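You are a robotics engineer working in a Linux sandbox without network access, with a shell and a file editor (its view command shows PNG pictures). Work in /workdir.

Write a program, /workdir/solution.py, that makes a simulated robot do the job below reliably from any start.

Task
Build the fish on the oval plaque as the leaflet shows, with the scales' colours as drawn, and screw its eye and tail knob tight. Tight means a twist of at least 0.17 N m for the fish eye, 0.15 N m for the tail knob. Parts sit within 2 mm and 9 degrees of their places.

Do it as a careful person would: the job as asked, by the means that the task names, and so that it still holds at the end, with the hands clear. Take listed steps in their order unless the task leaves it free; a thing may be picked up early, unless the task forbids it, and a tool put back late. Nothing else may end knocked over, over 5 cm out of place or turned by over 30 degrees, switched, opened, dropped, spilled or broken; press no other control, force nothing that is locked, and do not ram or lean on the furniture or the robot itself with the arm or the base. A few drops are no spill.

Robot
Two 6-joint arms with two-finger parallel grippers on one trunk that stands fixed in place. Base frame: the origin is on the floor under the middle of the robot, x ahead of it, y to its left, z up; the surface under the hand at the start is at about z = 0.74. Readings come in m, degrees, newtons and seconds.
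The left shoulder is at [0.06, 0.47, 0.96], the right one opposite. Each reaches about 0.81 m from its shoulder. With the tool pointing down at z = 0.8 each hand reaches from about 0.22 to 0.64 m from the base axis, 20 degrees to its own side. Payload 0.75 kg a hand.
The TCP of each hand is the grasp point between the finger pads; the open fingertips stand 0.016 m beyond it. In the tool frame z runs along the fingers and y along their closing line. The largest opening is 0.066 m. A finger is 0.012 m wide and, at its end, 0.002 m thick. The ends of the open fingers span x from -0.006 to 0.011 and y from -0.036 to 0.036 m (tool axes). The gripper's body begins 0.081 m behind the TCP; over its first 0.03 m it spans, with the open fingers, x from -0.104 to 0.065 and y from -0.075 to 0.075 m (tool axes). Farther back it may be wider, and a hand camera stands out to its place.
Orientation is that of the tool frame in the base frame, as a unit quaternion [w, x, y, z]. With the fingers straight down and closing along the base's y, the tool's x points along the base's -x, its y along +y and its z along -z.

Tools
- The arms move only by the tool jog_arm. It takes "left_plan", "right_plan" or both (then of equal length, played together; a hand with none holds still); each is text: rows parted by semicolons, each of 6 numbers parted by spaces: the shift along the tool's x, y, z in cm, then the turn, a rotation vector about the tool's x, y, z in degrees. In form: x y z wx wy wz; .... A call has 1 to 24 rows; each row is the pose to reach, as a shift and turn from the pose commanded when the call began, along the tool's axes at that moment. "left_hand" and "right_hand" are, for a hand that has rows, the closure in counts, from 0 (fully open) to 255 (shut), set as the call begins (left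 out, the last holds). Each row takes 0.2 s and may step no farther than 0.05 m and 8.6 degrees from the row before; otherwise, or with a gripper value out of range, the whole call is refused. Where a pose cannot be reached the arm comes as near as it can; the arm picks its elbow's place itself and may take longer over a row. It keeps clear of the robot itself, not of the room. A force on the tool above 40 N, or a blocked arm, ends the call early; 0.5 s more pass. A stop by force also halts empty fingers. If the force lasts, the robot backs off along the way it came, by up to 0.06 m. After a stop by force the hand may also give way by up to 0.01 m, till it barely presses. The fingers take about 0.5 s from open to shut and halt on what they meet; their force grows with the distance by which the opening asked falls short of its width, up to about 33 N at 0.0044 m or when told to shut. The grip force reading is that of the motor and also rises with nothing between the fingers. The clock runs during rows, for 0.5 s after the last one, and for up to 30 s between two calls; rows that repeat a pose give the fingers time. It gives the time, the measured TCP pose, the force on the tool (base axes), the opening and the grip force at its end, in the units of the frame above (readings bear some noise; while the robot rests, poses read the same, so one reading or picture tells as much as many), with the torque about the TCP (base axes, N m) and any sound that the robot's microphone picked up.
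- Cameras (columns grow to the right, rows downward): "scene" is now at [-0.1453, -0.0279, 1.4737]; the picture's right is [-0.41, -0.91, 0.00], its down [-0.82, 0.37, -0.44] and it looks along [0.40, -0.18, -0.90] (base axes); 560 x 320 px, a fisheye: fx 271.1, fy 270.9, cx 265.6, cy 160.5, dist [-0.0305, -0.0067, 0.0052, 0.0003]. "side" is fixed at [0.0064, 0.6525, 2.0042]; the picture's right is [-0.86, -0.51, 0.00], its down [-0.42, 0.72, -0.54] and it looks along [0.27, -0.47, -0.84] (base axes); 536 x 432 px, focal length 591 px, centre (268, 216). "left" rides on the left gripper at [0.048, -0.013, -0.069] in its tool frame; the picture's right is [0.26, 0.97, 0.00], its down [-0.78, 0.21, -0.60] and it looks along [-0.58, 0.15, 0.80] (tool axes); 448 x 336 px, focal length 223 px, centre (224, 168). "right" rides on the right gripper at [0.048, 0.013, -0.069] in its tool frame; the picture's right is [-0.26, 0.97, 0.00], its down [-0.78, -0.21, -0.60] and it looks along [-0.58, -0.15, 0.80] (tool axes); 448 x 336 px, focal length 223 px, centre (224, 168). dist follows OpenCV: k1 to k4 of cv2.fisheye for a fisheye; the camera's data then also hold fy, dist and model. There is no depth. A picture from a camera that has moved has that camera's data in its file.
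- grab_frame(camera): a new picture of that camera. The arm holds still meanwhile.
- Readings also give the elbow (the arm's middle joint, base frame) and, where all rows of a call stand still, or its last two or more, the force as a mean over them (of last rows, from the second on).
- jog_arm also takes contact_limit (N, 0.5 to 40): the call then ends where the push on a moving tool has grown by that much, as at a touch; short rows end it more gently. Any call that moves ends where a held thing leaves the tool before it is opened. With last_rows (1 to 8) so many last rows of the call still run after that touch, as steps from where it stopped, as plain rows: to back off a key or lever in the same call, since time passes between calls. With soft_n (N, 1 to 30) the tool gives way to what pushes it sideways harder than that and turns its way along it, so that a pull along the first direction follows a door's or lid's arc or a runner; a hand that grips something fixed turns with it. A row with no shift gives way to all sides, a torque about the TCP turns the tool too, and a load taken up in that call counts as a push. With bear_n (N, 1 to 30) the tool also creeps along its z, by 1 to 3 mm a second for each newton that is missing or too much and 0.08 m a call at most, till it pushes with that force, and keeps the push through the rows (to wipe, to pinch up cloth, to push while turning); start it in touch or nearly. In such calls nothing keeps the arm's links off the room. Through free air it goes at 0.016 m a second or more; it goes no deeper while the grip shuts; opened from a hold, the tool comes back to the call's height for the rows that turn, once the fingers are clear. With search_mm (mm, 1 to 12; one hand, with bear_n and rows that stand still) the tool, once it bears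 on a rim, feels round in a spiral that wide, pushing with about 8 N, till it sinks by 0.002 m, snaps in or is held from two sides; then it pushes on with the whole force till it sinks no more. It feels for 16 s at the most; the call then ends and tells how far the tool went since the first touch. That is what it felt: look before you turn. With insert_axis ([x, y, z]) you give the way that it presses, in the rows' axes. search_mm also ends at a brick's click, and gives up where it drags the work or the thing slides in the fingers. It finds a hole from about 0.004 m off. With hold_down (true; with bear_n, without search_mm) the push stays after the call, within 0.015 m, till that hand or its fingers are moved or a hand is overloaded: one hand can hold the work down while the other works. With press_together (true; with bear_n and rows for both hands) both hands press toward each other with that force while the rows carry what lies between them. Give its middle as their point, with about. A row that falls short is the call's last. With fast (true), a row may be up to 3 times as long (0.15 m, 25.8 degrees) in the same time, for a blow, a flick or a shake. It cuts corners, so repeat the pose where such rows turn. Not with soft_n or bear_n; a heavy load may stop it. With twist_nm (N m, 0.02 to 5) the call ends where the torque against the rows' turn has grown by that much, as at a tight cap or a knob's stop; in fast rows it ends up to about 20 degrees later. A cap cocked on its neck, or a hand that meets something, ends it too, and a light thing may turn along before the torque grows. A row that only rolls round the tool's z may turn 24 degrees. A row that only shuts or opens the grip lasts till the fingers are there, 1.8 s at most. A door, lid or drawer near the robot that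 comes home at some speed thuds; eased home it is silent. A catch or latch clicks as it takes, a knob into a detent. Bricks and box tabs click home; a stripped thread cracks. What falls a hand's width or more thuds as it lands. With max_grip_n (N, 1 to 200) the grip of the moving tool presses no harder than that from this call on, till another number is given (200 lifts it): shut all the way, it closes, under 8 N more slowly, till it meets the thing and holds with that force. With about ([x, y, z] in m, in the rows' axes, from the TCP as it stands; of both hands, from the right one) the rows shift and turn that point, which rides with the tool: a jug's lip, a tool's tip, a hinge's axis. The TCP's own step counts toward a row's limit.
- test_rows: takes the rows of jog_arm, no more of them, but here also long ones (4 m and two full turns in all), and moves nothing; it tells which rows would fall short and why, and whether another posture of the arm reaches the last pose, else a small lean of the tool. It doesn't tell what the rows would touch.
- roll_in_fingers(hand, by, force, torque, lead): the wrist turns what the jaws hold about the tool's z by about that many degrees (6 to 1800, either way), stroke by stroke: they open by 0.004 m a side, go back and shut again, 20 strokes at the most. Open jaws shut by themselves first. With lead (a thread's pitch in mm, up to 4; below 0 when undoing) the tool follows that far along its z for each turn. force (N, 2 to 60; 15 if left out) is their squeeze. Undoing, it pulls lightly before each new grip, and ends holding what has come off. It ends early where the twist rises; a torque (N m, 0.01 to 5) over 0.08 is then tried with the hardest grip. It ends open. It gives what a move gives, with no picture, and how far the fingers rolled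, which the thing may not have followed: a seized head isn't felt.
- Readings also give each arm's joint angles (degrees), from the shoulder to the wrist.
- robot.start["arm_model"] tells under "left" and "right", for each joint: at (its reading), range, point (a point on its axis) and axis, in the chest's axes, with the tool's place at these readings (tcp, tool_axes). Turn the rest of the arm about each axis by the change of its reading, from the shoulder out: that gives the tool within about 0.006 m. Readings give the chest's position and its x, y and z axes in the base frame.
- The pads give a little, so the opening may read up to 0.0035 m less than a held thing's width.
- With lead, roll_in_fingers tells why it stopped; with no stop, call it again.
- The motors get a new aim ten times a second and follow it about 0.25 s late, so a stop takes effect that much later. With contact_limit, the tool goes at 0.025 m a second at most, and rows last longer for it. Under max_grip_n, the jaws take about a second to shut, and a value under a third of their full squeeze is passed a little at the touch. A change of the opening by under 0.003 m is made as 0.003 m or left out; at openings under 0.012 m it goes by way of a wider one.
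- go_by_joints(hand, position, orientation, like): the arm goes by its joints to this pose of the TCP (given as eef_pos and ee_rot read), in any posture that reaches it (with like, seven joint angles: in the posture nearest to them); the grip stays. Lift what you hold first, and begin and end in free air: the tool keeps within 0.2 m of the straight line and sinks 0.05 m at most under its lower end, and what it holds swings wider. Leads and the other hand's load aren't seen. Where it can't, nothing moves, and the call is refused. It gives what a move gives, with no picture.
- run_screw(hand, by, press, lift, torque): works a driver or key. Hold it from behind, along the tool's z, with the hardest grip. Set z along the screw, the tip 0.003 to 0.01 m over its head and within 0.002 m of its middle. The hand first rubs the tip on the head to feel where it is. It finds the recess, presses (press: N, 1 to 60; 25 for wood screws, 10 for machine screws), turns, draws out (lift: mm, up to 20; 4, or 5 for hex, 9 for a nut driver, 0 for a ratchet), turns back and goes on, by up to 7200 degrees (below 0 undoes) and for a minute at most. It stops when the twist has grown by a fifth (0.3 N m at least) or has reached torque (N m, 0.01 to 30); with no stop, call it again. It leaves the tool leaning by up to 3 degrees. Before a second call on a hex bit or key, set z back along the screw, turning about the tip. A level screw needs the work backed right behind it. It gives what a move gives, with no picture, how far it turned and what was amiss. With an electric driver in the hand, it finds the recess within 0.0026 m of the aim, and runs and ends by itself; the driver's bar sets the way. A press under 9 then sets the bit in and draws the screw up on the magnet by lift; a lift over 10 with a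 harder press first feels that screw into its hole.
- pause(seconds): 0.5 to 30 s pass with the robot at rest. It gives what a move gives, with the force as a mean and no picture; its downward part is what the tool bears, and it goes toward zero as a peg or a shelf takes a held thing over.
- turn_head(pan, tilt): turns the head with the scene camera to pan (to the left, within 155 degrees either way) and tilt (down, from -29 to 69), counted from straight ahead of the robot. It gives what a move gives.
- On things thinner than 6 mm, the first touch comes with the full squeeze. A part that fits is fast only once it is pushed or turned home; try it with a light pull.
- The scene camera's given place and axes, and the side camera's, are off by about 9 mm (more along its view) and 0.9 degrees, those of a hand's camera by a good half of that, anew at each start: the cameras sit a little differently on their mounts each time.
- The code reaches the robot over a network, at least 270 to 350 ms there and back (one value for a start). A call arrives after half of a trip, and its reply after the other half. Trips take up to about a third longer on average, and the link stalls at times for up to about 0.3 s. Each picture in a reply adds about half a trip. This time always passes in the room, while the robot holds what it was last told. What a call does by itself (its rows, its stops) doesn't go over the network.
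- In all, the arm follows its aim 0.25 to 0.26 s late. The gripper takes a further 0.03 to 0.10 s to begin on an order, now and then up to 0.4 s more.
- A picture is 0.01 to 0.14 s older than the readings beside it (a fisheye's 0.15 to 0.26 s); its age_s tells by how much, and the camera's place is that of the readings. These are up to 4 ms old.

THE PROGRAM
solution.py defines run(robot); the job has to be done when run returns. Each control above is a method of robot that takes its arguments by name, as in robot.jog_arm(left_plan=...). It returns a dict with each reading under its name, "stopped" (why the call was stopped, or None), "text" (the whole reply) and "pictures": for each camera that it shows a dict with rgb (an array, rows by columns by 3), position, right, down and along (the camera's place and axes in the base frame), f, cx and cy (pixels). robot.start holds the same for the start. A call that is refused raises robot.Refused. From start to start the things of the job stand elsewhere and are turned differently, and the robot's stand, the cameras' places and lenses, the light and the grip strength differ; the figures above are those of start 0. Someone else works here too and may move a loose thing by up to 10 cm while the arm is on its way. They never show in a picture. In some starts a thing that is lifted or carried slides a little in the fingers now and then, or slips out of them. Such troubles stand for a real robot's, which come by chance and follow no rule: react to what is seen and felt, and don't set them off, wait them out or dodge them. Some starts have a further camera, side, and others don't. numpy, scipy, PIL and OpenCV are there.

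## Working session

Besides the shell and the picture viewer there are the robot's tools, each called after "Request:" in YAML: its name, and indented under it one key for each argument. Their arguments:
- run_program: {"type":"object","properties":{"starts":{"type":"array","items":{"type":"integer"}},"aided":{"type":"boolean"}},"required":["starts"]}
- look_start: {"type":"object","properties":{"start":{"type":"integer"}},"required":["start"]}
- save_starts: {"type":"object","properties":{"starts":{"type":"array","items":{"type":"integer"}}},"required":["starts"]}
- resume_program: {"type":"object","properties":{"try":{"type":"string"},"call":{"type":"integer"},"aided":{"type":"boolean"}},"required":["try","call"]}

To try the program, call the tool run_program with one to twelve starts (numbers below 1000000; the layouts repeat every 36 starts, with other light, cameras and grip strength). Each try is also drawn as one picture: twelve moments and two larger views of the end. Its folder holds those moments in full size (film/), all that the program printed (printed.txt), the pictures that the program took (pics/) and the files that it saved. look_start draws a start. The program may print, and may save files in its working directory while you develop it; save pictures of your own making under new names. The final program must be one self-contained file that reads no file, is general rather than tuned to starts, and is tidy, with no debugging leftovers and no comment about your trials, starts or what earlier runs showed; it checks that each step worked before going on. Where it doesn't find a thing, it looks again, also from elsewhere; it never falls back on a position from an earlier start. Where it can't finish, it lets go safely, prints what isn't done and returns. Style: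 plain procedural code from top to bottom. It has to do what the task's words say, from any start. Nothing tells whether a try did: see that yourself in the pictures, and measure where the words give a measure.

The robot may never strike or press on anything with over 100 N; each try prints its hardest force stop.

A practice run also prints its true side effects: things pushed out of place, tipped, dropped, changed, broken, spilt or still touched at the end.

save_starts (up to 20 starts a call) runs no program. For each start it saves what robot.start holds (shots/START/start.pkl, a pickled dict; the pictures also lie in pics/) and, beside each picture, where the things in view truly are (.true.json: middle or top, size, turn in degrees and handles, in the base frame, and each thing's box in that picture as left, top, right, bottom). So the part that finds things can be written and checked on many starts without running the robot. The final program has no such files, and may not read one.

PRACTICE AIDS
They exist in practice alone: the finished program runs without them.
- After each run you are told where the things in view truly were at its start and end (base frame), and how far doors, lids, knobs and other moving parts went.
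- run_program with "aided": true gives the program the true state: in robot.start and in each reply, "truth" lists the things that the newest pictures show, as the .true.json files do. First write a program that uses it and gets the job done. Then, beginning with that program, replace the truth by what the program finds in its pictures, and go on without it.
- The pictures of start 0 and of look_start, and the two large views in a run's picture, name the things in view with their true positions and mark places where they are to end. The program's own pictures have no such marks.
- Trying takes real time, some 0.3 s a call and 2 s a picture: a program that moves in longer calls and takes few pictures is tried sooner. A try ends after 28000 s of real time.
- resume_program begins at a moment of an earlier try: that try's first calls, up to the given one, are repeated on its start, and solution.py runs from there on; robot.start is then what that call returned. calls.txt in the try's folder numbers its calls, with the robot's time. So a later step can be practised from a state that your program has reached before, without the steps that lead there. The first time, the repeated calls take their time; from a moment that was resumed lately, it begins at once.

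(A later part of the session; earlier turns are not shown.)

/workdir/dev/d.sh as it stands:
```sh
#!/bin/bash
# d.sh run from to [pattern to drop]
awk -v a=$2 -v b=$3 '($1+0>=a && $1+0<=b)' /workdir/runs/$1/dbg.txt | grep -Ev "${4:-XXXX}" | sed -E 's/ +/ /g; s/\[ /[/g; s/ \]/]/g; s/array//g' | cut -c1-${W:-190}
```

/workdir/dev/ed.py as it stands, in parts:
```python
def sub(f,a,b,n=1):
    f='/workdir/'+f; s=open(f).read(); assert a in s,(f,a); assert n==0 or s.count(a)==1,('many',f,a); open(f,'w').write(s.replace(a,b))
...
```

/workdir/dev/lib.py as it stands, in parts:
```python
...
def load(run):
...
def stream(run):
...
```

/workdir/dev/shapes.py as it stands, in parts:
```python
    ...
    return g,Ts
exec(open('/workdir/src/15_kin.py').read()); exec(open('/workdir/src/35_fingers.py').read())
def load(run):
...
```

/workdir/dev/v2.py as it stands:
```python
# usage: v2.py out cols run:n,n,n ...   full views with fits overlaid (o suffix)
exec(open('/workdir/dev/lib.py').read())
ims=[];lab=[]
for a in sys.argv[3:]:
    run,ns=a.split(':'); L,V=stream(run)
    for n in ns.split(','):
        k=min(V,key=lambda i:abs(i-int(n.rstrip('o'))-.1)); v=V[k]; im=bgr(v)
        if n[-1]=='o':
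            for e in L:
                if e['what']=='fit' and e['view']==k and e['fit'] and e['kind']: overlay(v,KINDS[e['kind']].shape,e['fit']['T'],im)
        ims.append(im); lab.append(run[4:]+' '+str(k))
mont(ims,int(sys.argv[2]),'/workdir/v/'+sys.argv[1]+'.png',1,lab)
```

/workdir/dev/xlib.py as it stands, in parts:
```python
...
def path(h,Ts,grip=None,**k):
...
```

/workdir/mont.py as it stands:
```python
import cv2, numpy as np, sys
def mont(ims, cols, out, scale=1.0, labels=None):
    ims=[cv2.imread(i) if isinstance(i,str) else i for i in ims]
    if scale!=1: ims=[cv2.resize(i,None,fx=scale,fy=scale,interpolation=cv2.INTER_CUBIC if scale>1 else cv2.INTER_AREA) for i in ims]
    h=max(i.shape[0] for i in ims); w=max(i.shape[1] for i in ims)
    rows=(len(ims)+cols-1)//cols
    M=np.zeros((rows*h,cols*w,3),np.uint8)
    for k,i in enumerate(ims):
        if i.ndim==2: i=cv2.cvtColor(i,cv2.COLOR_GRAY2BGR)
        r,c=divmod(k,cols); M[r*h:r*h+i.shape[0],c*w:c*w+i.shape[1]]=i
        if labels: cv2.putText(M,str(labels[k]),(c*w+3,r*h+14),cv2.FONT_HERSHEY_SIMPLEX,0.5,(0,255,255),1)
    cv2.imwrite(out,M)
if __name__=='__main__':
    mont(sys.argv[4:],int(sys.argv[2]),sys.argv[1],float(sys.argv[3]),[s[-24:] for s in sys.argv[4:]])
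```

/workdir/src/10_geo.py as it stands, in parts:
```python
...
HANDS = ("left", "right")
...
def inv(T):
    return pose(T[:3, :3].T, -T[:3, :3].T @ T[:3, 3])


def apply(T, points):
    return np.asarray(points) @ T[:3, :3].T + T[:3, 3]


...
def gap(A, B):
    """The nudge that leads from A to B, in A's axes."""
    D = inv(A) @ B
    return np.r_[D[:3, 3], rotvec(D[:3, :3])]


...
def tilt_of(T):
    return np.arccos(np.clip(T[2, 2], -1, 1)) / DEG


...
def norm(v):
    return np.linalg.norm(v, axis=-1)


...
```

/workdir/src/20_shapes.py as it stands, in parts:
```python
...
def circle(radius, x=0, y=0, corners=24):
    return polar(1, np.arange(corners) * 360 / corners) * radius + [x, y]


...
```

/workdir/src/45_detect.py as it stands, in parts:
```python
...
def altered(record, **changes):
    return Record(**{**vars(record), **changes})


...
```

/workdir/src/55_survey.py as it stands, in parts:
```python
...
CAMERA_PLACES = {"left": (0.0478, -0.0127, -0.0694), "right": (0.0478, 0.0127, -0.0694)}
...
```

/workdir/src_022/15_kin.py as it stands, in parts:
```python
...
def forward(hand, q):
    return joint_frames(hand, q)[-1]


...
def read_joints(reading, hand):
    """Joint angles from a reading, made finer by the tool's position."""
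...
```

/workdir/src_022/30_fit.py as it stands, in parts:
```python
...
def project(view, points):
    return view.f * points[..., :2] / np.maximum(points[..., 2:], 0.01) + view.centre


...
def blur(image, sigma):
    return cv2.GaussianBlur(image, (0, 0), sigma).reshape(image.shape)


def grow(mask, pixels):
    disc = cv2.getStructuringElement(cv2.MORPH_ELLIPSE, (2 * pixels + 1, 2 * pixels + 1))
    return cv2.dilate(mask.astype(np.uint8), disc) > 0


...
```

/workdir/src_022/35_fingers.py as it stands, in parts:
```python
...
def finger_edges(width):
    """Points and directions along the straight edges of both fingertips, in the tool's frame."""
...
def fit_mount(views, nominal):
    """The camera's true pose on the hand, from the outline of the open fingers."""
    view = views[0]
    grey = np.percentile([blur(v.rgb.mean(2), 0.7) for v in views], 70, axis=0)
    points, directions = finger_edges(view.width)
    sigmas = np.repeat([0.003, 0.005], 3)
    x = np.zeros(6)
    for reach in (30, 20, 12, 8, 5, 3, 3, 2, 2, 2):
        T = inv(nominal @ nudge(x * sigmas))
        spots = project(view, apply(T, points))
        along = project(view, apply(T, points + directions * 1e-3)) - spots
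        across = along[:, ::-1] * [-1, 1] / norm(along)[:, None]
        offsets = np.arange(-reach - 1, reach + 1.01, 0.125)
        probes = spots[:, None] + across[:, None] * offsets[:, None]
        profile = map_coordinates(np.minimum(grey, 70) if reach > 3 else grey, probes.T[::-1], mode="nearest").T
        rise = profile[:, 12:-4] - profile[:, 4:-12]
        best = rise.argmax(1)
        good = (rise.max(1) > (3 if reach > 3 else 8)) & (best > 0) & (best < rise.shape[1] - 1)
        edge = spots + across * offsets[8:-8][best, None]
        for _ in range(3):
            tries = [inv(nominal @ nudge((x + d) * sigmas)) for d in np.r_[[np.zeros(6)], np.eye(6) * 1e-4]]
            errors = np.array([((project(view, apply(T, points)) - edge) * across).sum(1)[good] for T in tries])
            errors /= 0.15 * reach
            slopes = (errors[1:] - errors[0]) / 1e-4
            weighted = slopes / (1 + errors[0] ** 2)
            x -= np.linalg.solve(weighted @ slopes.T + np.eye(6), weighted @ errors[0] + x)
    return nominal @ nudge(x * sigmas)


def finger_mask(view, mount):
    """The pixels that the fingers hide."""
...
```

```bash
cd /workdir && W=170 dev/d.sh 023_start40 60 68 'track_plaque|track_work' ; W=170 dev/d.sh 023_start40 94 104 'track_plaque|track_work'; W=170 dev/d.sh 023_start40 115 123 'track_plaque|track_work';  W=170 dev/d.sh 023_start46 92 99 'track_plaque|track_work'; python3 dev/v2.py a 3 023_start40:46o,60o,66o,102o,122o 023_start46:97o
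```

```text
60 fit track_part 60 scale 0.88 strain 1.8 x [-4.26 -3.51 -2.04 -0.02 -0.34 -0.02]
60 sighted [-5.02 -3.13 -1.55 -0.01 -0.17 0.02] tool off [-4.24 -5.73 -42.5 -0.36 -0.07 -0.18]
62 fit track_part 62 scale 0.70 strain 0.9 x [0.27 -0.51 -1.65 -0.19 0.2 0.11]
62 sighted [-4.54 -3.35 -1.22 -0.1 0.07 0.05] tool off [-2.09 0.18 -17. 0.32 -0.11 0.08]
64 fit track_part 64 scale 0.63 strain 2.1 x [0.55 0.1 -1.96 -0.46 0.15 0.3]
64 sighted [-4.17 -3.11 -1.55 -0.24 0.06 0.15] tool off [-0.36 0.33 -1.31 -0.06 -0.24 0.25]
66 fit track_part 66 scale 0.60 strain 2.9 x [0.23 0.02 -1.6 -0.27 0.59 -0.72]
66 sighted [-3.54 -3.11 -1.18 -0.15 0.28 -0.75] tool off [0.42 0.45 -0.93 0.37 0.06 -0.77]
67 grip 0.0221 0.0116
67 BAD GRIP
96 fit track_part 96 fin 0.80 strain 8.2 x [-7.46 5.31 7.21 0.08 0.35 0.26]
96 sighted [-5.85 4.47 3.89 -0.05 -0.07 0.33] tool off [-10. -4.07 -36.22 -0.06 -0.26 0.3]
98 fit track_part 98 fin 0.71 strain 5.9 x [-0.95 0.77 5.41 0.59 0.36 -0.03]
98 sighted [-5.57 3.76 3.05 0.21 0.02 0.29] tool off [-1.25 0.29 -17.27 0.33 -0.42 0.25]
100 fit track_part 100 fin 0.68 strain 3.3 x [-0.52 0.44 3.91 0.05 -0.27 -0.07]
100 sighted [-6.04 4.01 2.69 -0.01 -0.26 0.17] tool off [-0.34 -0.5 -1.48 -0.18 0.55 -0.15]
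102 fit track_part 102 fin 0.70 strain 2.3 x [-0.22 0.45 3.21 -0.14 -0.17 -0.27]
102 sighted [-6.28 4.43 2.27 -0.09 -0.21 -0.1] tool off [-0.28 0.02 -0.8 -0.15 0.15 -0.58]
103 grip 0.035 0.0148
103 BAD GRIP
118 fit track_part 118 scale 0.79 strain 1.5 x [-0.54 -1.33 -2.72 0.05 0.18 -0.25]
118 sighted [0.04 -1.42 -1.57 -0.02 -0.06 -0.26] tool off [0.57 -1.06 -42.01 -0.33 0.07 -0.23]
120 fit track_part 120 scale 0.82 strain 1.7 x [-0.54 0.59 -2.14 0.39 0.05 0.]
120 sighted [-0.23 -1.48 -1.24 0.15 -0.12 -0.4] tool off [0.25 -0.61 -15.9 -0.35 -0.11 -0.06]
122 fit track_part 122 scale 0.16 strain 1.6 x [0.67 -2.26 1.81 -0. 0.05 -1.67]
122 NOT SEEN
93 fit track_part 93 fin 0.81 strain 1.4 x [-4.63 -2.03 -0.03 -0.43 0.02 -0.37]
93 sighted [-4.22 -1.15 -0.17 0.05 0.07 -0.2] tool off [-3.95 3.23 -38.92 0.05 0.16 -0.18]
95 fit track_part 95 fin 0.78 strain 0.2 x [-0.29 -0.19 0.78 -0.09 0.02 0.14]
95 sighted [-4.35 -1.2 0.47 0.21 0.1 -0.03] tool off [0.48 0.53 -14.99 0.1 -0.03 0.38]
97 fit track_part 97 fin 0.79 strain 0.2 x [-0.3 0.08 1.04 -0.01 0.05 -0.03]
97 sighted [-4.47 -1.14 0.7 0.26 0.12 -0.06] tool off [1.41 -0.23 -0.46 0.28 0.14 -0.08]
98 grip 0.0348 0.0148
98 BAD GRIP
```

View /workdir/v/a.png

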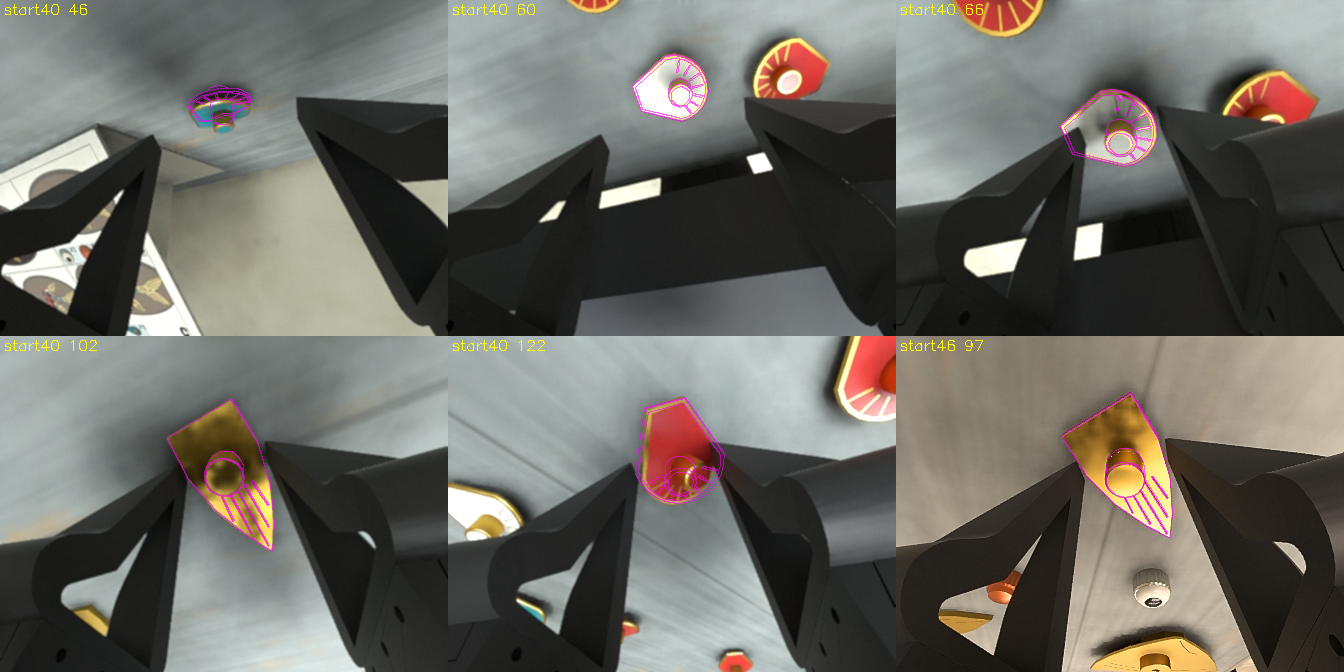

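```bash
cd /workdir && cat src/20_shapes.py; grep -n "LEEWAY" src_022/*.py
```

```text
# ---------------------------------------------------------------- the kit's shapes, in mm
#
# A shape is a list of labelled faces, from the bottom up. A part's frame lies under its
# knob or boss; the plaque's lies under its middle peg, with x toward the fish's head.

PLAQUE_TOP, PEG_TOP, SOCKET_X = 16, 21.6, 3.5
OVAL_MIDDLE = np.array([-12, 0, 0]) * MM
TAIL_STUD, TAIL_PIN = (-83, 0, 42.2), (-106.1, 0)
HEAD_STUD, HEAD_PIN = (93.1, 8.7, 48.5), (114.2, -8)
FIN_PEGS = [(-34, 64, 130), (-34, -64, -130)]
LEAFLET_COLUMNS = [["teal"], ["red", "red"], ["white", "teal", "white"], ["teal", "red", "red", "teal"],
                   ["red", "white", "red"]]
SCALE_PEGS = [(23 * i - 46, 20 * (len(column) - 1) - 40 * j, colour)
              for i, column in enumerate(LEAFLET_COLUMNS) for j, colour in enumerate(column)]


def polar(radius, degrees):
    return np.array([radius * np.cos(degrees * DEG), radius * np.sin(degrees * DEG)]).T


def circle(radius, x=0, y=0, corners=24):
    return polar(1, np.arange(corners) * 360 / corners) * radius + [x, y]


def square(half, x=0):
    return np.array([(1, 1), (-1, 1), (-1, -1), (1, -1)]) * half + [x, 0]


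def mirrored(half):
    return np.r_[half, np.array(half)[::-1] * [1, -1]]


def level(outline, z, slope=0):
    outline = np.array(outline, float)
    return np.c_[outline, z - slope * outline[:, 0]]


def face(label, outline, z, slope=0):
    return [(label, level(outline, z, slope), False)]


def wall(label, outline, low, high, slope=0):
    return [(label, np.r_[level(outline, low, slope), level(outline, high, slope)], True)]


def turned(label, rings, x=0, y=0):
    return [(label, np.concatenate([level(circle(radius, x, y), z) for radius, z in rings]), True)]


def strokes(label, lines, width, z, slope=0):
    faces = []
    for line in lines:
        for a, b in zip(np.array(line, float), np.array(line, float)[1:]):
            side = (b - a)[::-1] * [1, -1] * width / 2 / norm(b - a)
            faces += face(label, [a + side, b + side, b - side, a - side], z, slope)
    return faces


def both_sides(lines):
    return [np.array(line) * [1, side] for line in lines for side in (1, -1)]


def make_shape(faces):
    ends = np.cumsum([len(points) for _, points, _ in faces])
    points = np.concatenate([points for _, points, _ in faces]) * MM
    return Record(points=points, radius=norm(points[:, :2]).max(), labels=max(f[0] for f in faces),
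                  faces=[(f[0], slice(end - len(f[1]), end), f[2]) for f, end in zip(faces, ends)])


def all_round(middle, outline, slope=0):
    """Grips across an outline from every side."""
    return [(middle, np.r_[way, -slope * way[0]], np.ptp(outline @ way)) for way in polar(1, np.arange(0, 180, 10))]


def make_kind(name, faces, outline, height, grip_width=0, tip_height=0, falls=(), grips=()):
    """grip_width is that of the knob or boss; tip_height is where the fingertips go on it.

    falls are the ways it may lie after a fall: the direction of its low side and its tilt.
    grips are further ways to hold it then: the middle, the closing line and the width.
    """
    shape, outline = make_shape(faces), outline * MM
    middle = np.r_[(outline.min(0) + outline.max(0)) / 2, 0.4 * height * MM]
    turns = [rot(rot_z(side)[:, 1] * tilt * DEG) for side, tilt in [(0, 0), *falls]]
    rests = [pose(R, np.r_[-(R @ middle)[:2], -(shape.points @ R[2]).min()]) for R in turns]
    return Record(name=name, shape=shape, outline=outline, area=cv2.contourArea(outline.astype(np.float32)),
                  height=height * MM, grip_width=grip_width * MM, tip_height=tip_height * MM, rests=rests, grips=grips)


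def scale_kind():
    rim, enamel = [mirrored(np.r_[[[27.1 - w, 7.75 - 0.6 * w]],
                                  polar(1, np.linspace(91, 180, 7)) * [19.45 - w, 19.3 - w] + [3.5, 0]]) for w in (0, 1.5)]
    ribs = [polar(np.array([11.1, 16.9]), 180 + 22.2 * k) + [3.5, 0] for k in range(-3, 4)]
    stem = np.r_[level(circle(6.25), 10.3, 0.135), level(circle(6.25), 20.4)]
    socket = circle(7, SOCKET_X, corners=8)
    faces = (face(4, square(4, SOCKET_X), 0) + face(6, socket, 0) + wall(5, socket, 0, 8) + face(3, rim, 8.4, 0.135)
             + wall(1, rim, 8.4, 10.3, 0.135) + face(2, rim, 10.3, 0.135) + face(3, enamel, 10.3, 0.135)
             + strokes(4, ribs, 0.4, 10.3, 0.135) + [(5, stem, True)] + face(6, circle(6.25), 20.4)
             + face(7, circle(4.85), 21))
    return make_kind("scale", faces, rim, 21, 11.6, 14.5, [(0, 146), (60, 138), (-60, 138), (180, 140), (0, 180)],
                     all_round((4.5, 0, 8.75), rim, 0.135) + all_round((SOCKET_X, 0, 1), socket))


def fin_kind():
    outline = mirrored([(-23.7, 15.7), (-4, 17.6), (16, 14.6), (36, 7.55), (51.2, 0)])
    lines = both_sides([[(11, 0), (47.3, 0)], [(11, 4), (36.5, 4.8)], [(11, 8), (25.5, 9.5)]])
    faces = (face(3, square(4), 0) + face(2, outline, 0)
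             + wall(1, outline, 0, 4.3) + face(2, outline, 4.3) + strokes(3, lines, 0.3, 4.3)
             + turned(4, [(7.8, 4.3), (7.8, 17.4)]) + face(5, circle(7.8), 17.4) + face(6, circle(7.3), 17.8))
    return make_kind("fin", faces, outline, 18, 14.8, 7.5, [(0, 163), (90, 125), (-90, 125), (180, 139), (0, 180)],
                     [((-4, 0, 2.2), (0, 1, 0), 35)] + [((x, y, 2.2), (0, 0, 1), 4) for x, y in ((22, 7), (22, -7), (-18, 0))])


def tail_kind():
    outline = mirrored([(26.7, 10.8), (-4.9, 17.8), (-25.2, 38), (-49.2, 50.9), (-76.8, 57.8), (-66, 31.2),
                        (-53.2, 13.3), (-37, 0)])
    lines = both_sides([[(-14.9, 21.4), (-51.2, 47.9)], [(-16.8, 16.4), (-71.8, 54.4)],
                        [(-22.3, 13.5), (-64.7, 36.2)], [(-28.9, 9.2), (-56.4, 22)]])
    faces = (face(1, outline, 1) + face(2, outline, 4.7) + strokes(3, lines, 0.3, 4.7) + face(4, circle(3.4, -23.1), 4.7)
             + turned(5, [(10.55, 4.7), (10.55, 15.2)]) + face(6, circle(10.55), 15.2) + face(7, circle(10.4), 16)
             + face(8, circle(2.85), 16))
    return make_kind("tail", faces, outline, 16, 21.5, 7.5)


def head_kind():
    outline = mirrored([(-38.6, 65.85), (-20.8, 62.3), (-0.8, 51.4), (19.2, 35.4), (35, 17.6), (44.8, 2.8)]) - [0, 9]
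    t = np.linspace(-1, 1, 9)
    lines = [np.c_[12 * t * t - 34.55, 56.7 * t - 9], np.c_[10.25 * t * t - 27.6, 48.6 * t - 9],
             [(43.3, -11), (34, -16.4), (21.2, -26.8), (18.2, -34.6)]]
    faces = (wall(1, outline, 10.4, 13.8) + face(2, outline, 13.8) + strokes(3, lines, 0.4, 13.8)
             + turned(4, [(13.9, 13.8), (13.9, 21.2)]) + face(5, circle(13.9), 21.2) + face(6, circle(13.6), 22.1)
             + face(7, circle(3.3), 22.1))
    return make_kind("head", faces, outline, 22.1, 27.8, 16)


def knob_kind():
    faces = (face(5, circle(3), 0.7) + face(2, circle(10.2), 0.7)
             + turned(1, [(10.2, 0.7), (10.7, 1.2), (10.7, 12)]) + turned(2, [(10.25, 12), (9.2, 13)])
             + turned(3, [(8.8, 11.7), (7.87, 15.1)]) + turned(4, [(7.87, 15.1), (4, 17)]))
    return make_kind("tail knob", faces, circle(11.5), 17, 20, 3, [(0, 90), (0, 180)],
                     all_round((0, 0, 6), circle(10.2)))


def eye_kind():
    faces = (face(4, circle(3), 0.7) + face(2, circle(11.3), 0.7)
             + turned(1, [(11.3, 0.7), (11.8, 1.2), (11.8, 11.4)]) + face(2, circle(11.8), 11.4)
             + turned(3, [(10.8, 12.1), (10.2, 14.6), (5.3, 17)]) + face(4, circle(5.42), 17.5))
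    return make_kind("eye", faces, circle(11.8), 19, 22.4, 3, [(0, 90), (0, 180)],
                     all_round((0, 0, 6), circle(11.4)))


def oval(a, b):
    return circle(np.array([a, b]), OVAL_MIDDLE[0] / MM, 0, 96)


def rim_faces(inner_label):
    return face(1, oval(169.5, 119.4), PLAQUE_TOP) + face(inner_label, oval(168.7, 118.6), PLAQUE_TOP)


def peg_faces():
    faces = []
    pegs = [(square(1), x, y, PEG_TOP) for x, y, _ in SCALE_PEGS]
    pegs += [(square(1) @ rot_z(-turn)[:2, :2], x, y, PEG_TOP) for x, y, turn in FIN_PEGS]
    pegs += [(circle(0.88, corners=12), x, y, PEG_TOP - 1.1) for x, y in (TAIL_PIN, HEAD_PIN)]
    for unit, x, y, top in pegs:
        faces += wall(2, unit * 3.36 + [x, y], PLAQUE_TOP, top - 1.5) + face(3, unit * 3.36 + [x, y], top - 1.5)
        faces += face(4, unit * 2.6 + [x, y], top)
    for x, y, top in (TAIL_STUD, HEAD_STUD):
        faces += turned(5, [(2.2, PLAQUE_TOP), (2.2, top - 1), (1.3, top + 0.3)], x, y)
    return faces


SCALE, FIN, TAIL, HEAD, KNOB, EYE = scale_kind(), fin_kind(), tail_kind(), head_kind(), knob_kind(), eye_kind()
LOOSE_KINDS, NUTS = [SCALE, FIN, TAIL, HEAD, KNOB, EYE], [KNOB, EYE]
PLAQUE = make_kind("plaque", rim_faces(0) + peg_faces(), oval(175, 124.5), 48)
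PEGS, RIM = make_shape(peg_faces()), make_shape(rim_faces(0))
BOARD = make_shape(wall(2, oval(174, 124), 0, PLAQUE_TOP) + rim_faces(3))
```

```bash
cd /workdir && cat src/50_move.py; python3 - <<'E'
import pickle,glob
exec(open('/workdir/dev/lib.py').read())
for s in (36,37,40,41,42,43,44,46,47,48,49,51):
    L,V=stream('023_start%d'%s)
    o=[]
    for h in HANDS:
        v=[v for v in V.values() if v.hand==h][-1]
        o.append('%s f %.1f c %s p %s'%(h[0],v.f,v.centre,(v.mount[:3,3]-CAMERA_PLACES[h])*1e3))
    print(s,*o)
E
```

```text
# ---------------------------------------------------------------- moving and looking

OPEN = 0.066
TRAVEL_Z = TABLE_Z + 0.097
ROOMY_X = 0.39
PARKS = {"left": pose(tool_axes(0), [0.36, 0.47, 0.9]), "right": pose(tool_axes(0), [0.36, -0.47, 0.9])}
HAND_POINTS = np.array([[x, y * side, z] for side in (1, -1) for x, y, z in (
    (4, 20, 16), (20, 60, -25), (-25, 60, -25), (25, 75, -50), (-30, 75, -50), (75, 35, -60), (65, 75, -81),
    (-40, 75, -81), (-104, 40, -81), (-104, 40, -115), (80, 75, -130), (-60, 75, -180))]) * MM


def ask(job, control, **arguments):
    reply = getattr(job.robot, control)(**arguments)
    if "time" in reply:
        job.reading = reply
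        for arm in job.arms.values():
            arm.q = read_joints(reply, arm.hand)
    return reply


def tool_pose(job, arm):
    return true_tool(job.known, arm.hand, arm.q)


def opening(job, arm):
    return job.reading[arm.hand + "_width"]


def raised(T, height):
    return shift(0, 0, height) @ T


def backed(tool, distance):
    return tool @ shift(0, 0, -distance)


def at_height(T, z):
    return raised(T, z - T[2, 3])


def in_reach(job, arm, T):
    return inverse(arm.hand, reading_for(job.known, arm.hand, T))[2] > 26


def swing(job, arm, command):
    """Goes by the joints to a commanded pose; False if the robot finds no way."""
    x, y, z, w = Rotation.from_matrix(command[:3, :3]).as_quat()
    like = np.insert(inverse(arm.hand, command) * JOINT_SIGNS[arm.hand], 2, 0)
    try:
        reply = ask(job, "go_by_joints", hand=arm.hand, position=command[:3, 3].tolist(),
                    orientation=[float(v) for v in (w, x, y, z)], like=like.tolist())
    except job.robot.Refused:
        return False
    arm.command = forward(arm.hand, arm.q) if reply["stopped"] else command
    return True


def relax(job, arm):
    """Commands the arm to rest where it is, after the robot has changed the commanded pose."""
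    arm.command = forward(arm.hand, arm.q)
    swing(job, arm, forward(arm.hand, arm.q + trails(arm.hand, arm.q).mean(0)))


def play(job, arm, rows, **options):
    """Plays nudges of the commanded pose in one call; False if the robot refused or stopped."""
    plan = "; ".join(" ".join(f"{value:.4f}" for value in row * np.repeat([100, 1 / DEG], 3)) for row in rows)
    try:
        reply = ask(job, "jog_arm", **{arm.hand + "_plan": plan}, **options)
    except job.robot.Refused:
        return False
    arm.command = arm.command @ nudge(rows[-1])
    if reply["stopped"] or "out of reach" in reply["text"]:
        relax(job, arm)
    return not reply["stopped"]


def jog(job, arm, commands, width=None):
    """Plays commanded poses, with rows put in where a step is long; False if the robot stopped."""
    options = {} if width is None else {arm.hand + "_hand": int(np.clip(round(255 * (1 - width / OPEN)), 0, 255))}
    poses = []
    for A, B in zip([arm.command] + commands, commands):
        step = gap(A, B)
        count = int(max(norm(step[:3]) / 0.047, norm(step[3:]) / (8.3 * DEG))) + 1
        poses += [A @ nudge(step * (i + 1) / count) for i in range(count)]
    return all(play(job, arm, [gap(arm.command, T) for T in batch], **options)
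               for batch in np.array_split(poses, (len(poses) + 23) // 24))


def set_fingers(job, arm, width):
    jog(job, arm, [arm.command] * 3, width)


def line(hand, start, end, stride):
    """Poses along a straight line; the tool turns as it would if each joint went straight."""
    a, b = inverse(hand, start), inverse(hand, end)
    marks = [forward(hand, a + (b - a) * i / 8) for i in range(9)]
    turn = sum(norm(gap(A, B)[3:]) for A, B in zip(marks, marks[1:]))
    count = int(max(norm(end[:3, 3] - start[:3, 3]) / stride, turn / (7.5 * DEG))) + 1
    return [pose(forward(hand, a + (b - a) * share)[:3, :3], start[:3, 3] + (end[:3, 3] - start[:3, 3]) * share)
            for share in np.arange(1, count + 1) / count]


def follow(job, arm, path, width=None):
    """Takes the tool through true poses; each joint is led by as much as its friction makes it trail."""
    q = arm.q
    trail = np.clip(inverse(arm.hand, arm.command) - q, *trails(arm.hand, q))
    commands = []
    for T in path:
        move = inverse(arm.hand, reading_for(job.known, arm.hand, T)) - q
        taut = np.where(move < 0, *trails(arm.hand, q + move))
        trail += (taut - trail) * np.clip(np.abs(move) / 0.15, 0, 1)
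        q = q + move
        commands.append(forward(arm.hand, q + trail))
    return jog(job, arm, commands, width)


def steer(job, arm, T, width=None, stride=0.006):
    """A short straight move till the tool truly is at T."""
    return follow(job, arm, line(arm.hand, tool_pose(job, arm), T, stride), width)


def rise(job, arm, z=TRAVEL_Z):
    """Straight up, gently at first."""
    T = tool_pose(job, arm)
    heights = [h for h in (0.003, 0.007, 0.013, 0.022, 0.035, 0.055, 0.08) if T[2, 3] + h < z]
    return not heights or follow(job, arm, [raised(T, h) for h in heights] + [at_height(T, z)])


def clearance(job, points):
    """How far each point keeps from the leaflet and from the robot's stand."""
    x, y, z = np.moveaxis(points, -1, 0)
    columns = np.clip((y - GRID_Y[0]) / CELL, 0, len(GRID_Y) - 1).astype(int)
    return np.minimum(job.leaflet[columns] + 0.24 * (z - TABLE_Z) - x, np.maximum(x - 0.174, z - 0.829))


def way_across(job, arm, start, end):
    """A path between two raised poses on which hand and load keep off the table, leaflet and stand."""
    body = HAND_POINTS if arm.load is None else np.r_[HAND_POINTS, apply(arm.held, level(arm.load.kind.outline, 0))]
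    wanted = min([0.03] + [clearance(job, apply(T, body)).min() - 0.003 for T in (start, end)])
    near_start, near_end = (shift(ROOMY_X - T[0, 3], 0, 0) @ T for T in (start, end))
    paths = []
    for stops in ([], [near_start], [near_end], [near_start, near_end]):
        path = sum((line(arm.hand, A, B, 0.035) for A, B in zip([start] + stops, stops + [end])), [])
        path = [raised(T, max(0, TABLE_Z + 0.06 - apply(T, body)[:, 2].min())) for T in path]
        room = min(clearance(job, apply(T, body)).min() for T in path)
        reach = inverse(arm.hand, np.array(path))[:, 2].min() > 25
        paths.append((reach, min(room, wanted), -len(path), path))
        if reach and room >= wanted:
            break
    return max(paths, key=lambda entry: entry[:3])[3]


def travel(job, arm, T, width=None):
    """Up, across and down till the tool truly is at T. The joints rest best after a way down."""
    if not rise(job, arm):
        return False
    over = at_height(T, max(TRAVEL_Z, T[2, 3] + 0.012))
    return follow(job, arm, way_across(job, arm, tool_pose(job, arm), over) + [over] + line(arm.hand, over, T, 0.012), width)


def park(job, arm):
    rise(job, arm)
    if norm(arm.command[:3, 3] - PARKS[arm.hand][:3, 3]) > 0.04:
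        follow(job, arm, way_across(job, arm, tool_pose(job, arm), PARKS[arm.hand]))


def make_room(job, arm, *poses):
    """Parks the other arm if it is near these poses."""
    other, side = (job.arms["left"], 1) if arm.hand == "right" else (job.arms["right"], -1)
    if min(side * (other.command[1, 3] - T[1, 3]) for T in poses) < 0.3:
        park(job, other)


def look(job, arm):
    """A new picture of a hand's camera; the camera's stated place also tells where the joints have crept to."""
    picture = ask(job, "grab_frame", camera=arm.hand)["pictures"][arm.hand]
    arm.q = inverse(arm.hand, inv(arm.stated_bias) @ stated_camera(picture) @ inv(arm.stated_mount))
    view = Record(rgb=picture["rgb"].astype(np.float32), f=picture["f"], softness=0.6, hand=arm.hand, q=arm.q,
                  centre=np.array([picture["cx"], picture["cy"]]) - 0.5, width=opening(job, arm), mount=arm.mount)
    view.free = ~finger_mask(view, arm.mount)
    enter_view(job.known, view)
    return view


def stated_camera(picture):
    return from_axes([picture["right"], picture["down"], picture["along"]], picture["position"])


def bearing(arm, point):
    """The heading from the arm's shoulder to a point."""
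    return np.arctan2(*(point - SHOULDER[arm.hand])[1::-1]) / DEG


def aimed_at(arm, point, axes, distance):
    """The tool pose with these axes from which a point shows above the fingers."""
    return pose(axes, point - axes @ apply(arm.mount, np.array([0, -0.36, 0.93]) * distance))


36 l f 223.3 c [223.5 167.5] p [ 7.95  0.6  -9.95] r f 223.3 c [223.5 167.5] p [-2.92 -1.81  5.12]
37 l f 223.3 c [223.5 167.5] p [0.58 1.63 4.27] r f 223.3 c [223.5 167.5] p [-2.33  3.19  7.78]
40 l f 223.3 c [223.5 167.5] p [ 8.1   1.72 -6.93] r f 223.3 c [223.5 167.5] p [ 1.31 -1.12 -0.81]
41 l f 223.3 c [223.5 167.5] p [3.16 2.91 0.63] r f 223.3 c [223.5 167.5] p [-1.56 -2.27 -1.16]
42 l f 223.3 c [223.5 167.5] p [-2.2  -2.04  1.98] r f 223.3 c [223.5 167.5] p [ 4.11  1.84 -7.13]
43 l f 223.3 c [223.5 167.5] p [-1.02  2.81 11.84] r f 223.3 c [223.5 167.5] p [-4.6   0.78  1.3 ]
44 l f 223.3 c [223.5 167.5] p [-1.85 -0.02  5.2 ] r f 223.3 c [223.5 167.5] p [1.91 0.78 1.05]
46 l f 223.3 c [223.5 167.5] p [-3.41 -3.01  4.29] r f 223.3 c [223.5 167.5] p [-1.57 -2.46 -0.01]
47 l f 223.3 c [223.5 167.5] p [ 0.25 -4.78  1.97] r f 223.3 c [223.5 167.5] p [-5.74  3.    3.02]
48 l f 223.3 c [223.5 167.5] p [-2.96  1.84  4.22] r f 223.3 c [223.5 167.5] p [-2.43  0.51 -3.21]
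49 l f 223.3 c [223.5 167.5] p [-3.55  0.64  0.18] r f 223.3 c [223.5 167.5] p [ 3.74 -2.37 -2.79]
51 l f 223.3 c [223.5 167.5] p [-0.79  1.46 -1.35] r f 223.3 c [223.5 167.5] p [2.06 0.08 0.63]
```

```bash
cd /workdir && cat > dev/zz.py <<'E'
exec(open('/workdir/dev/lib.py').read())
f=open('/workdir/runs/'+sys.argv[1]+'/log.bin','rb'); a,b,h=int(sys.argv[2]),int(sys.argv[3]),sys.argv[4]
while 1:
    e=pickle.load(f)
    if e['n']>b: break
    if e['what']=='call' and e['n']>=a:
        r=e['r']
        if 'time' in r: print(e['n'],e['name'][:4],r['time'],np.array(r[h+'_eef_pos'])*1e3,'w',r[h+'_width'],'g',r[h+'_gripper_force'],'F',r[h+'_wrist_force'],e['k'].get(h+'_hand'),'tilt %.0f'%(180-tilt_of(forward(h,read_joints(r,h)))))
E
python3 dev/zz.py 023_start46 92 99 right; python3 dev/zz.py 023_start40 95 104 right;  python3 dev/zz.py 023_start40 59 68 left; grep -h "grip" runs/020_*/dbg.txt | awk '{print $3}' | sort | uniq -c | tr '\n' ' '; grep -n "def close_in" -A22 src_022/70_handle.py
```

```text
92 jog_ 186.5 [ 399.7 -653.1  799.4] w 0.0656 g 0.0 F [1.1, -0.8, 3.0] 0 tilt 3
94 jog_ 188.8 [ 404.2 -654.7  775.4] w 0.0386 g 0.1 F [-4.9, 2.2, 3.2] 105 tilt 3
96 jog_ 190.9 [ 405.7 -655.   761. ] w 0.0386 g 0.0 F [-1.8, 0.2, 5.3] 105 tilt 3
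98 jog_ 193.2 [ 405.3 -654.5  759.7] w 0.0348 g 28.7 F [-2.5, 1.3, 4.2] 255 tilt 3
99 jog_ 194.9 [ 405.  -654.3  759.2] w 0.0467 g 0.0 F [-4.3, 3.1, 1.1] 74 tilt 3
95 jog_ 209.4 [ 522.3 -843.5  789.1] w 0.066 g 0.0 F [1.0, -1.9, 2.8] 0 tilt 9
97 jog_ 211.6 [ 533.9 -849.5  771.7] w 0.0389 g 0.0 F [-12.9, 11.3, 2.7] 105 tilt 9
99 jog_ 213.6 [ 538.7 -849.3  756.5] w 0.0389 g 0.0 F [-10.9, 9.3, 3.0] 105 tilt 10
101 jog_ 215.2 [ 538.8 -850.2  755.8] w 0.0389 g 0.0 F [-13.3, 11.4, 1.9] 105 tilt 10
103 jog_ 217.4 [ 538.8 -850.3  755.8] w 0.035 g 21.8 F [-8.9, 6.7, 1.7] 255 tilt 10
104 jog_ 219.6 [ 539.  -850.3  755.8] w 0.0469 g 0.0 F [-3.2, 2.9, 0.4] 73 tilt 10
59 jog_ 118.3 [357.  469.8 896. ] w 0.066 g 0.0 F [0.3, 0.2, 0.5] None tilt 1
61 jog_ 120.9 [357.  469.8 896. ] w 0.066 g 0.1 F [0.1, 0.4, 0.0] None tilt 1
63 jog_ 123.0 [357.  469.8 896. ] w 0.066 g 0.1 F [0.0, 1.1, 0.2] None tilt 1
65 jog_ 124.5 [357.1 469.8 896. ] w 0.066 g 0.1 F [0.6, -1.0, 0.2] None tilt 1
67 jog_ 126.8 [357.1 469.8 896.1] w 0.066 g 0.1 F [0.1, 0.1, -0.5] None tilt 1
68 jog_ 128.6 [357.1 469.8 896.1] w 0.066 g 0.0 F [0.0, 0.2, 0.0] None tilt 1
      4 0.0111       3 0.0112      26 0.0113       6 0.0114       6 0.0115      16 0.0116      30 0.0117       2 0.0119       1 0.0144       1 0.0145       2 0.0146       4 0.0147       3 0.0148       1 0.0149       4 0.015       1 0.0151       1 0.0154       1 0.0196       1 0.0207       1 0.0216       3 0.0218       1 0.0219       1 0.0234       2 0.0277 42:def close_in(job, plan):
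43-    """Brings the open fingers round a part's knob or boss; False if the part isn't where the plan has it."""
44-    arm, part, planned = plan.arm, plan.part, plan.part.T
45-    if not travel(job, arm, raised(part.T @ plan.grasp, 0.04), OPEN):
46-        return False
47-    for doubt, height in [(0.008, 0.016), (0.003, 0)] + [(0.002, 0)] * 5:
48-        if not sight(job, arm, part, doubt):
49-            dbg('NOT SEEN')
50-            job.parts = without(job.parts, part)
51-            return False
52-        if part.kind in NUTS:
53-            part.T = part.T @ pose(rot_z(yaw_of(inv(part.T) @ planned)))
54-        moved, off = gap(planned, part.T), gap(part.T @ plan.grasp, tool_pose(job, arm))
55-        dbg('sighted', moved * U, 'tool off', off * U)
56-        if abs(off[0]) < 1.6 * MM and abs(off[1]) < 2.5 * MM and abs(off[2]) < 1.2 * MM:
57-            return True
58-        if norm(moved[:3]) > 0.02 or norm(moved[3:]) > 15 * DEG:
59-            dbg('MOVED')
60-            return False
61-        steer(job, arm, raised(part.T @ plan.grasp, height), part.kind.grip_width + 0.024)
62-    return False
63-
64-
```

```bash
cd /workdir && cat > dev/fo.py <<'E'
exec(open('/workdir/dev/lib.py').read())
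ims=[];lab=[]
for a in sys.argv[1:]:
    run,ns=a.split(':'); L,V=stream(run)
    for n in ns.split(','):
        v=V[int(n)]; z=2.4; c=np.array([100,50]); im=cv2.warpAffine((v.rgb/255)**.6*255,np.array([[z,0,(.5-c[0])*z-.5],[0,z,(.5-c[1])*z-.5]]),(640,420),flags=cv2.INTER_CUBIC).clip(0,255).astype('u1')[...,::-1].copy()
        for u in project(v,apply(inv(v.mount),finger_edges(v.width)[0])): cv2.circle(im,tuple(np.round(((u-c+.5)*z-.5)).astype(int).tolist()),1,(0,255,0),-1)
        ims.append(im); lab.append(run+' '+n)
mont(ims,2,'/workdir/v/a.png',1,lab)
E
python3 dev/fo.py 023_start40:96,102 023_start46:93,97
```

```text
(no output)
```

View /workdir/v/a.png

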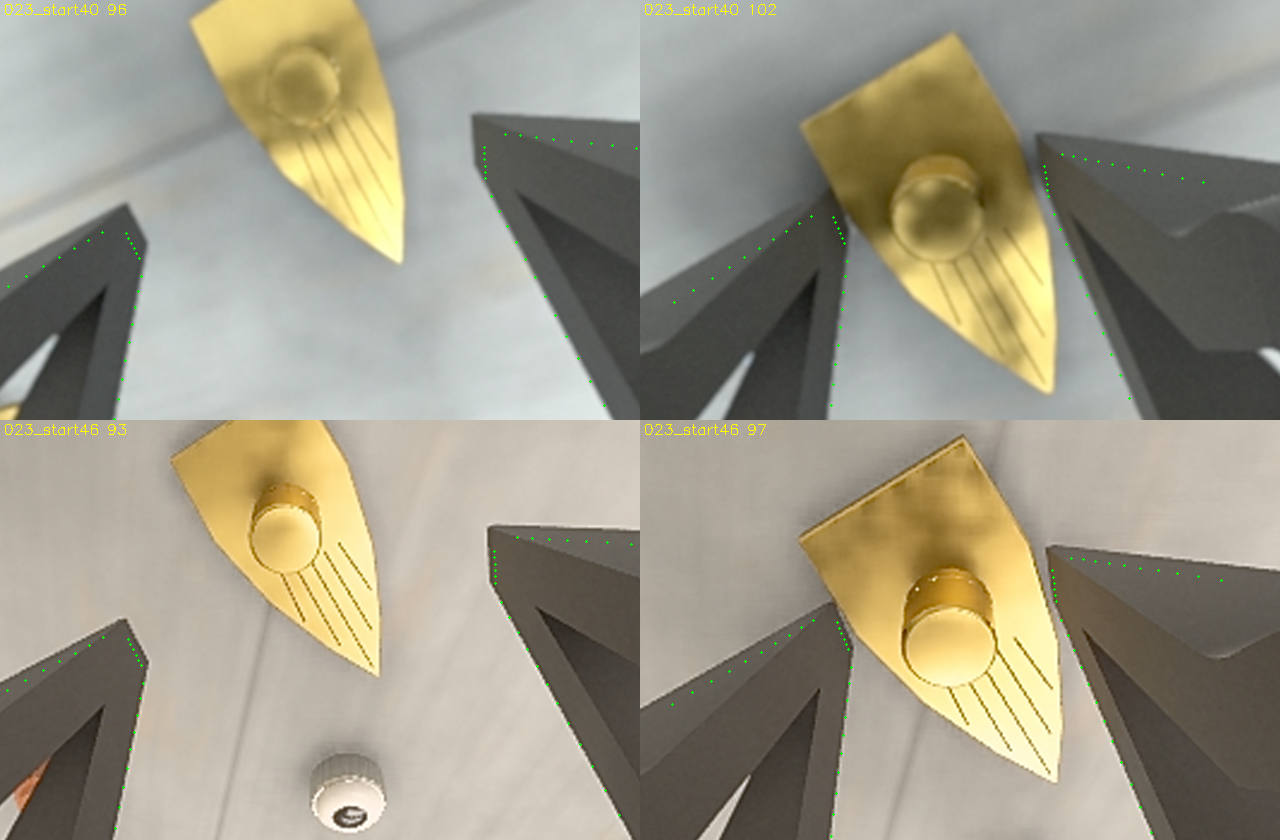

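```bash
cd /workdir && cat > dev/fm0.py <<'E'
exec(open('/workdir/dev/lib.py').read())
out={}
for d in sorted(glob.glob('runs/0[12]*_start*')):
    s=d.split('start')[1]
    snaps=glob.glob(d+'/job_*.pkl')
    if not snaps or not os.path.exists(d+'/log.bin') or d[5:8]<'017': continue
    try: J=pickle.load(open(snaps[0],'rb'))
    except Exception as e: print(d,e); continue
    f=open(d+'/log.bin','rb'); vs={'left':[],'right':[]}
    while 1:
        try: e=pickle.load(f)
        except Exception: break
        if e['n']>34: break
        if e['what']=='view': vs[e['view']['hand']].append(e['view'])
    for h in HANDS:
        if len(vs[h])>=5: out[s,h]=(vs[h],J['arms'][h].stated_mount)
print(len(out),sorted({k[0] for k in out}))
pickle.dump(out,open('cache/mounts.pk','wb'))
E
python3 dev/fm0.py; ls shots | tr '\n' ' '; cat > dev/fm1.py <<'E'
exec(open('/workdir/dev/lib.py').read())
D=pickle.load(open('cache/mounts.pk','rb')); ims=[];lab=[]
for k,(vs,nom) in D.items():
    vs=[altered(Record(**v),rgb=v['rgb'].astype('f4')) for v in vs]; v=vs[0]; t=time.time()
    M=fit_mount(vs,nom); t=time.time()-t
    grey=np.percentile([blur(w.rgb.mean(2),.7) for w in vs],70,axis=0)
    P,Dn=finger_edges(v.width); s=project(v,apply(inv(M),P)); al=project(v,apply(inv(M),P+Dn*1e-3))-s; ac=al[:,::-1]*[-1,1]/norm(al)[:,None]
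    g=lambda o: map_coordinates(np.log(grey+10),(s+o*ac).T[::-1],order=1,mode='nearest')
    hit=(g(1.5)-g(-1.5))>0.2
    if hit.mean()<0.97: print(k,'%.2f'%hit.mean(),gap(nom,M)*U,'%.2fs'%t)
    if hit.mean()<0.93 or k[0] in sys.argv[1:]:
        im=cv2.cvtColor(((grey/255)**.6*255).astype('u1'),8)
        for T,c in ((nom,(0,0,255)),(M,(0,255,0))):
            for u in project(v,apply(inv(T),P)): cv2.circle(im,tuple(np.round(u).astype(int).tolist()),1,c,-1)
        ims.append(im);lab.append(str(k))
if ims: mont(ims[:9],3,'/workdir/v/a.png',1,lab)
E
python3 dev/fm1.py
```

```text
36 ['14', '2', '20', '27', '3', '36', '37', '40', '41', '42', '43', '44', '46', '47', '48', '49', '51', '9']
0 1 10 11 12 13 14 15 16 17 18 19 2 20 21 22 23 24 25 26 27 28 29 3 30 31 32 33 34 35 4 5 6 7 8 9 ('40', 'right') 0.52 [-1.42 -0.3  -1.24 -0.02  0.09  0.18] 0.07s
('41', 'right') 0.54 [-1.8   2.37  0.31 -0.16 -0.17 -0.25] 0.07s
('46', 'right') 0.52 [-1.98  1.73  1.28 -0.07 -0.22 -0.13] 0.07s
```

View /workdir/v/a.png

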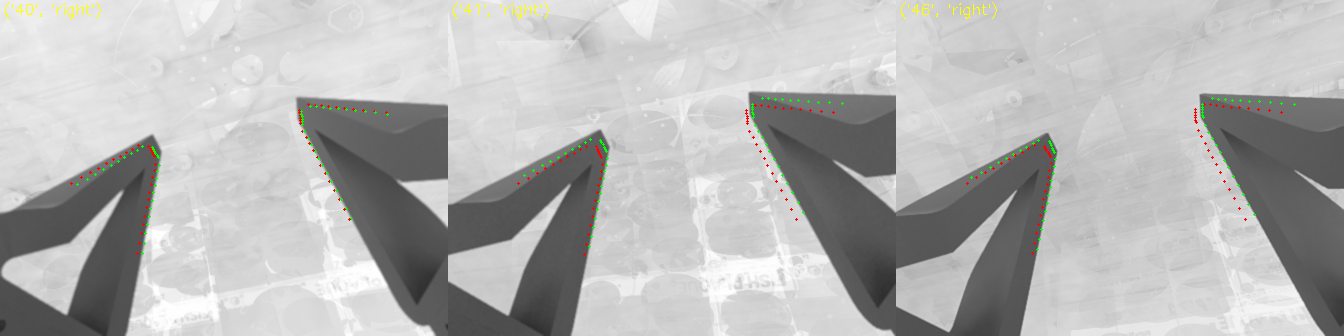

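```bash
cd /workdir && cat dev/ed.py; python3 - <<'E'
exec(open('/workdir/dev/ed.py').read())
sub('35_fingers','''    points, directions = finger_edges(view.width)
''','''    capped = np.minimum(grey, np.median(grey[:len(grey) // 3]))
    points, directions = finger_edges(view.width)
''')
sub('35_fingers','np.minimum(grey, 70) if reach','capped if reach')
E
python3 dev/fm1.py; python3 - <<'E'
exec(open('/workdir/dev/lib.py').read())
D=pickle.load(open('cache/mounts.pk','rb')); o=[]; G=[]
for k,(vs,nom) in D.items():
    vs=[altered(Record(**v),rgb=v['rgb'].astype('f4')) for v in vs]
    grey=np.percentile([blur(w.rgb.mean(2),.7) for w in vs],70,axis=0); M=fit_mount(vs,nom)
    m=~grow(~finger_mask(vs[0],M),7); m[200:]=0
    o.append((int(np.median(grey[:112])),int(np.percentile(grey[m],80)))); G.append(gap(nom,M)*U)
print(sorted(o)); G=np.array(G); print(G.mean(0),G.std(0),abs(G).max(0))
print(sorted(int(np.median(pickle.load(open(f,'rb'))['pictures'][h]['rgb'][:112].mean(2))) for f in glob.glob('shots/*/start.pkl') for h in HANDS))
E
```

```text
def sub(f,a,b,n=1):
    f='/workdir/'+f; s=open(f).read(); assert a in s,(f,a); assert n==0 or s.count(a)==1,('many',f,a); open(f,'w').write(s.replace(a,b))
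def subdef(f,name,new):
    import re
    f='/workdir/'+f; s=open(f).read(); m=re.search(r'^def %s\(.*?(?=^\S|\Z)'%name,s[:],re.S|re.M)
    i=s.index('def %s('%name); m=re.search(r'\n\n\n(?=\S|\Z)|\Z',s[i:]); j=i+m.end()
    open(f,'w').write(s[:i]+(new.strip('\n')+'\n\n\n' if new.strip() else '')+s[j:])
('40', 'right') 0.52 [-1.42 -0.3  -1.24 -0.02  0.09  0.18] 0.07s
('41', 'right') 0.54 [-1.8   2.37  0.31 -0.16 -0.17 -0.25] 0.07s
('46', 'right') 0.52 [-1.98  1.73  1.28 -0.07 -0.22 -0.13] 0.07s
[(116, 34), (131, 37), (137, 36), (138, 36), (140, 36), (140, 44), (142, 47), (143, 43), (144, 46), (147, 53), (148, 40), (149, 42), (150, 41), (151, 37), (152, 50), (155, 50), (159, 45), (159, 46), (164, 50), (165, 56), (167, 44), (168, 48), (168, 50), (169, 43), (169, 46), (170, 54), (170, 61), (175, 47), (177, 53), (179, 49), (180, 58), (185, 47), (188, 47), (195, 53), (206, 57), (209, 60)]
[ 0.42 -0.35  0.61  0.07 -0.03 -0.09] [2.62 2.53 5.15 0.22 0.26 0.31] [ 5.26  7.05 12.48  0.57  0.66  0.63]
[81, 84, 84, 86, 88, 92, 97, 102, 103, 105, 106, 112, 120, 121, 123, 124, 124, 125, 127, 127, 127, 129, 129, 129, 130, 130, 133, 134, 135, 137, 138, 140, 140, 141, 141, 142, 142, 144, 144, 145, 145, 146, 146, 147, 147, 148, 148, 148, 148, 148, 148, 152, 152, 153, 154, 154, 155, 157, 158, 159, 162, 163, 164, 165, 166, 170, 172, 174, 175, 176, 182, 183]Traceback (most recent call last):
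  File "<stdin>", line 2, in <module>
  File "<string>", line 2, in sub
FileNotFoundError: [Errno 2] No such file or directory: '/workdir/35_fingers'
```

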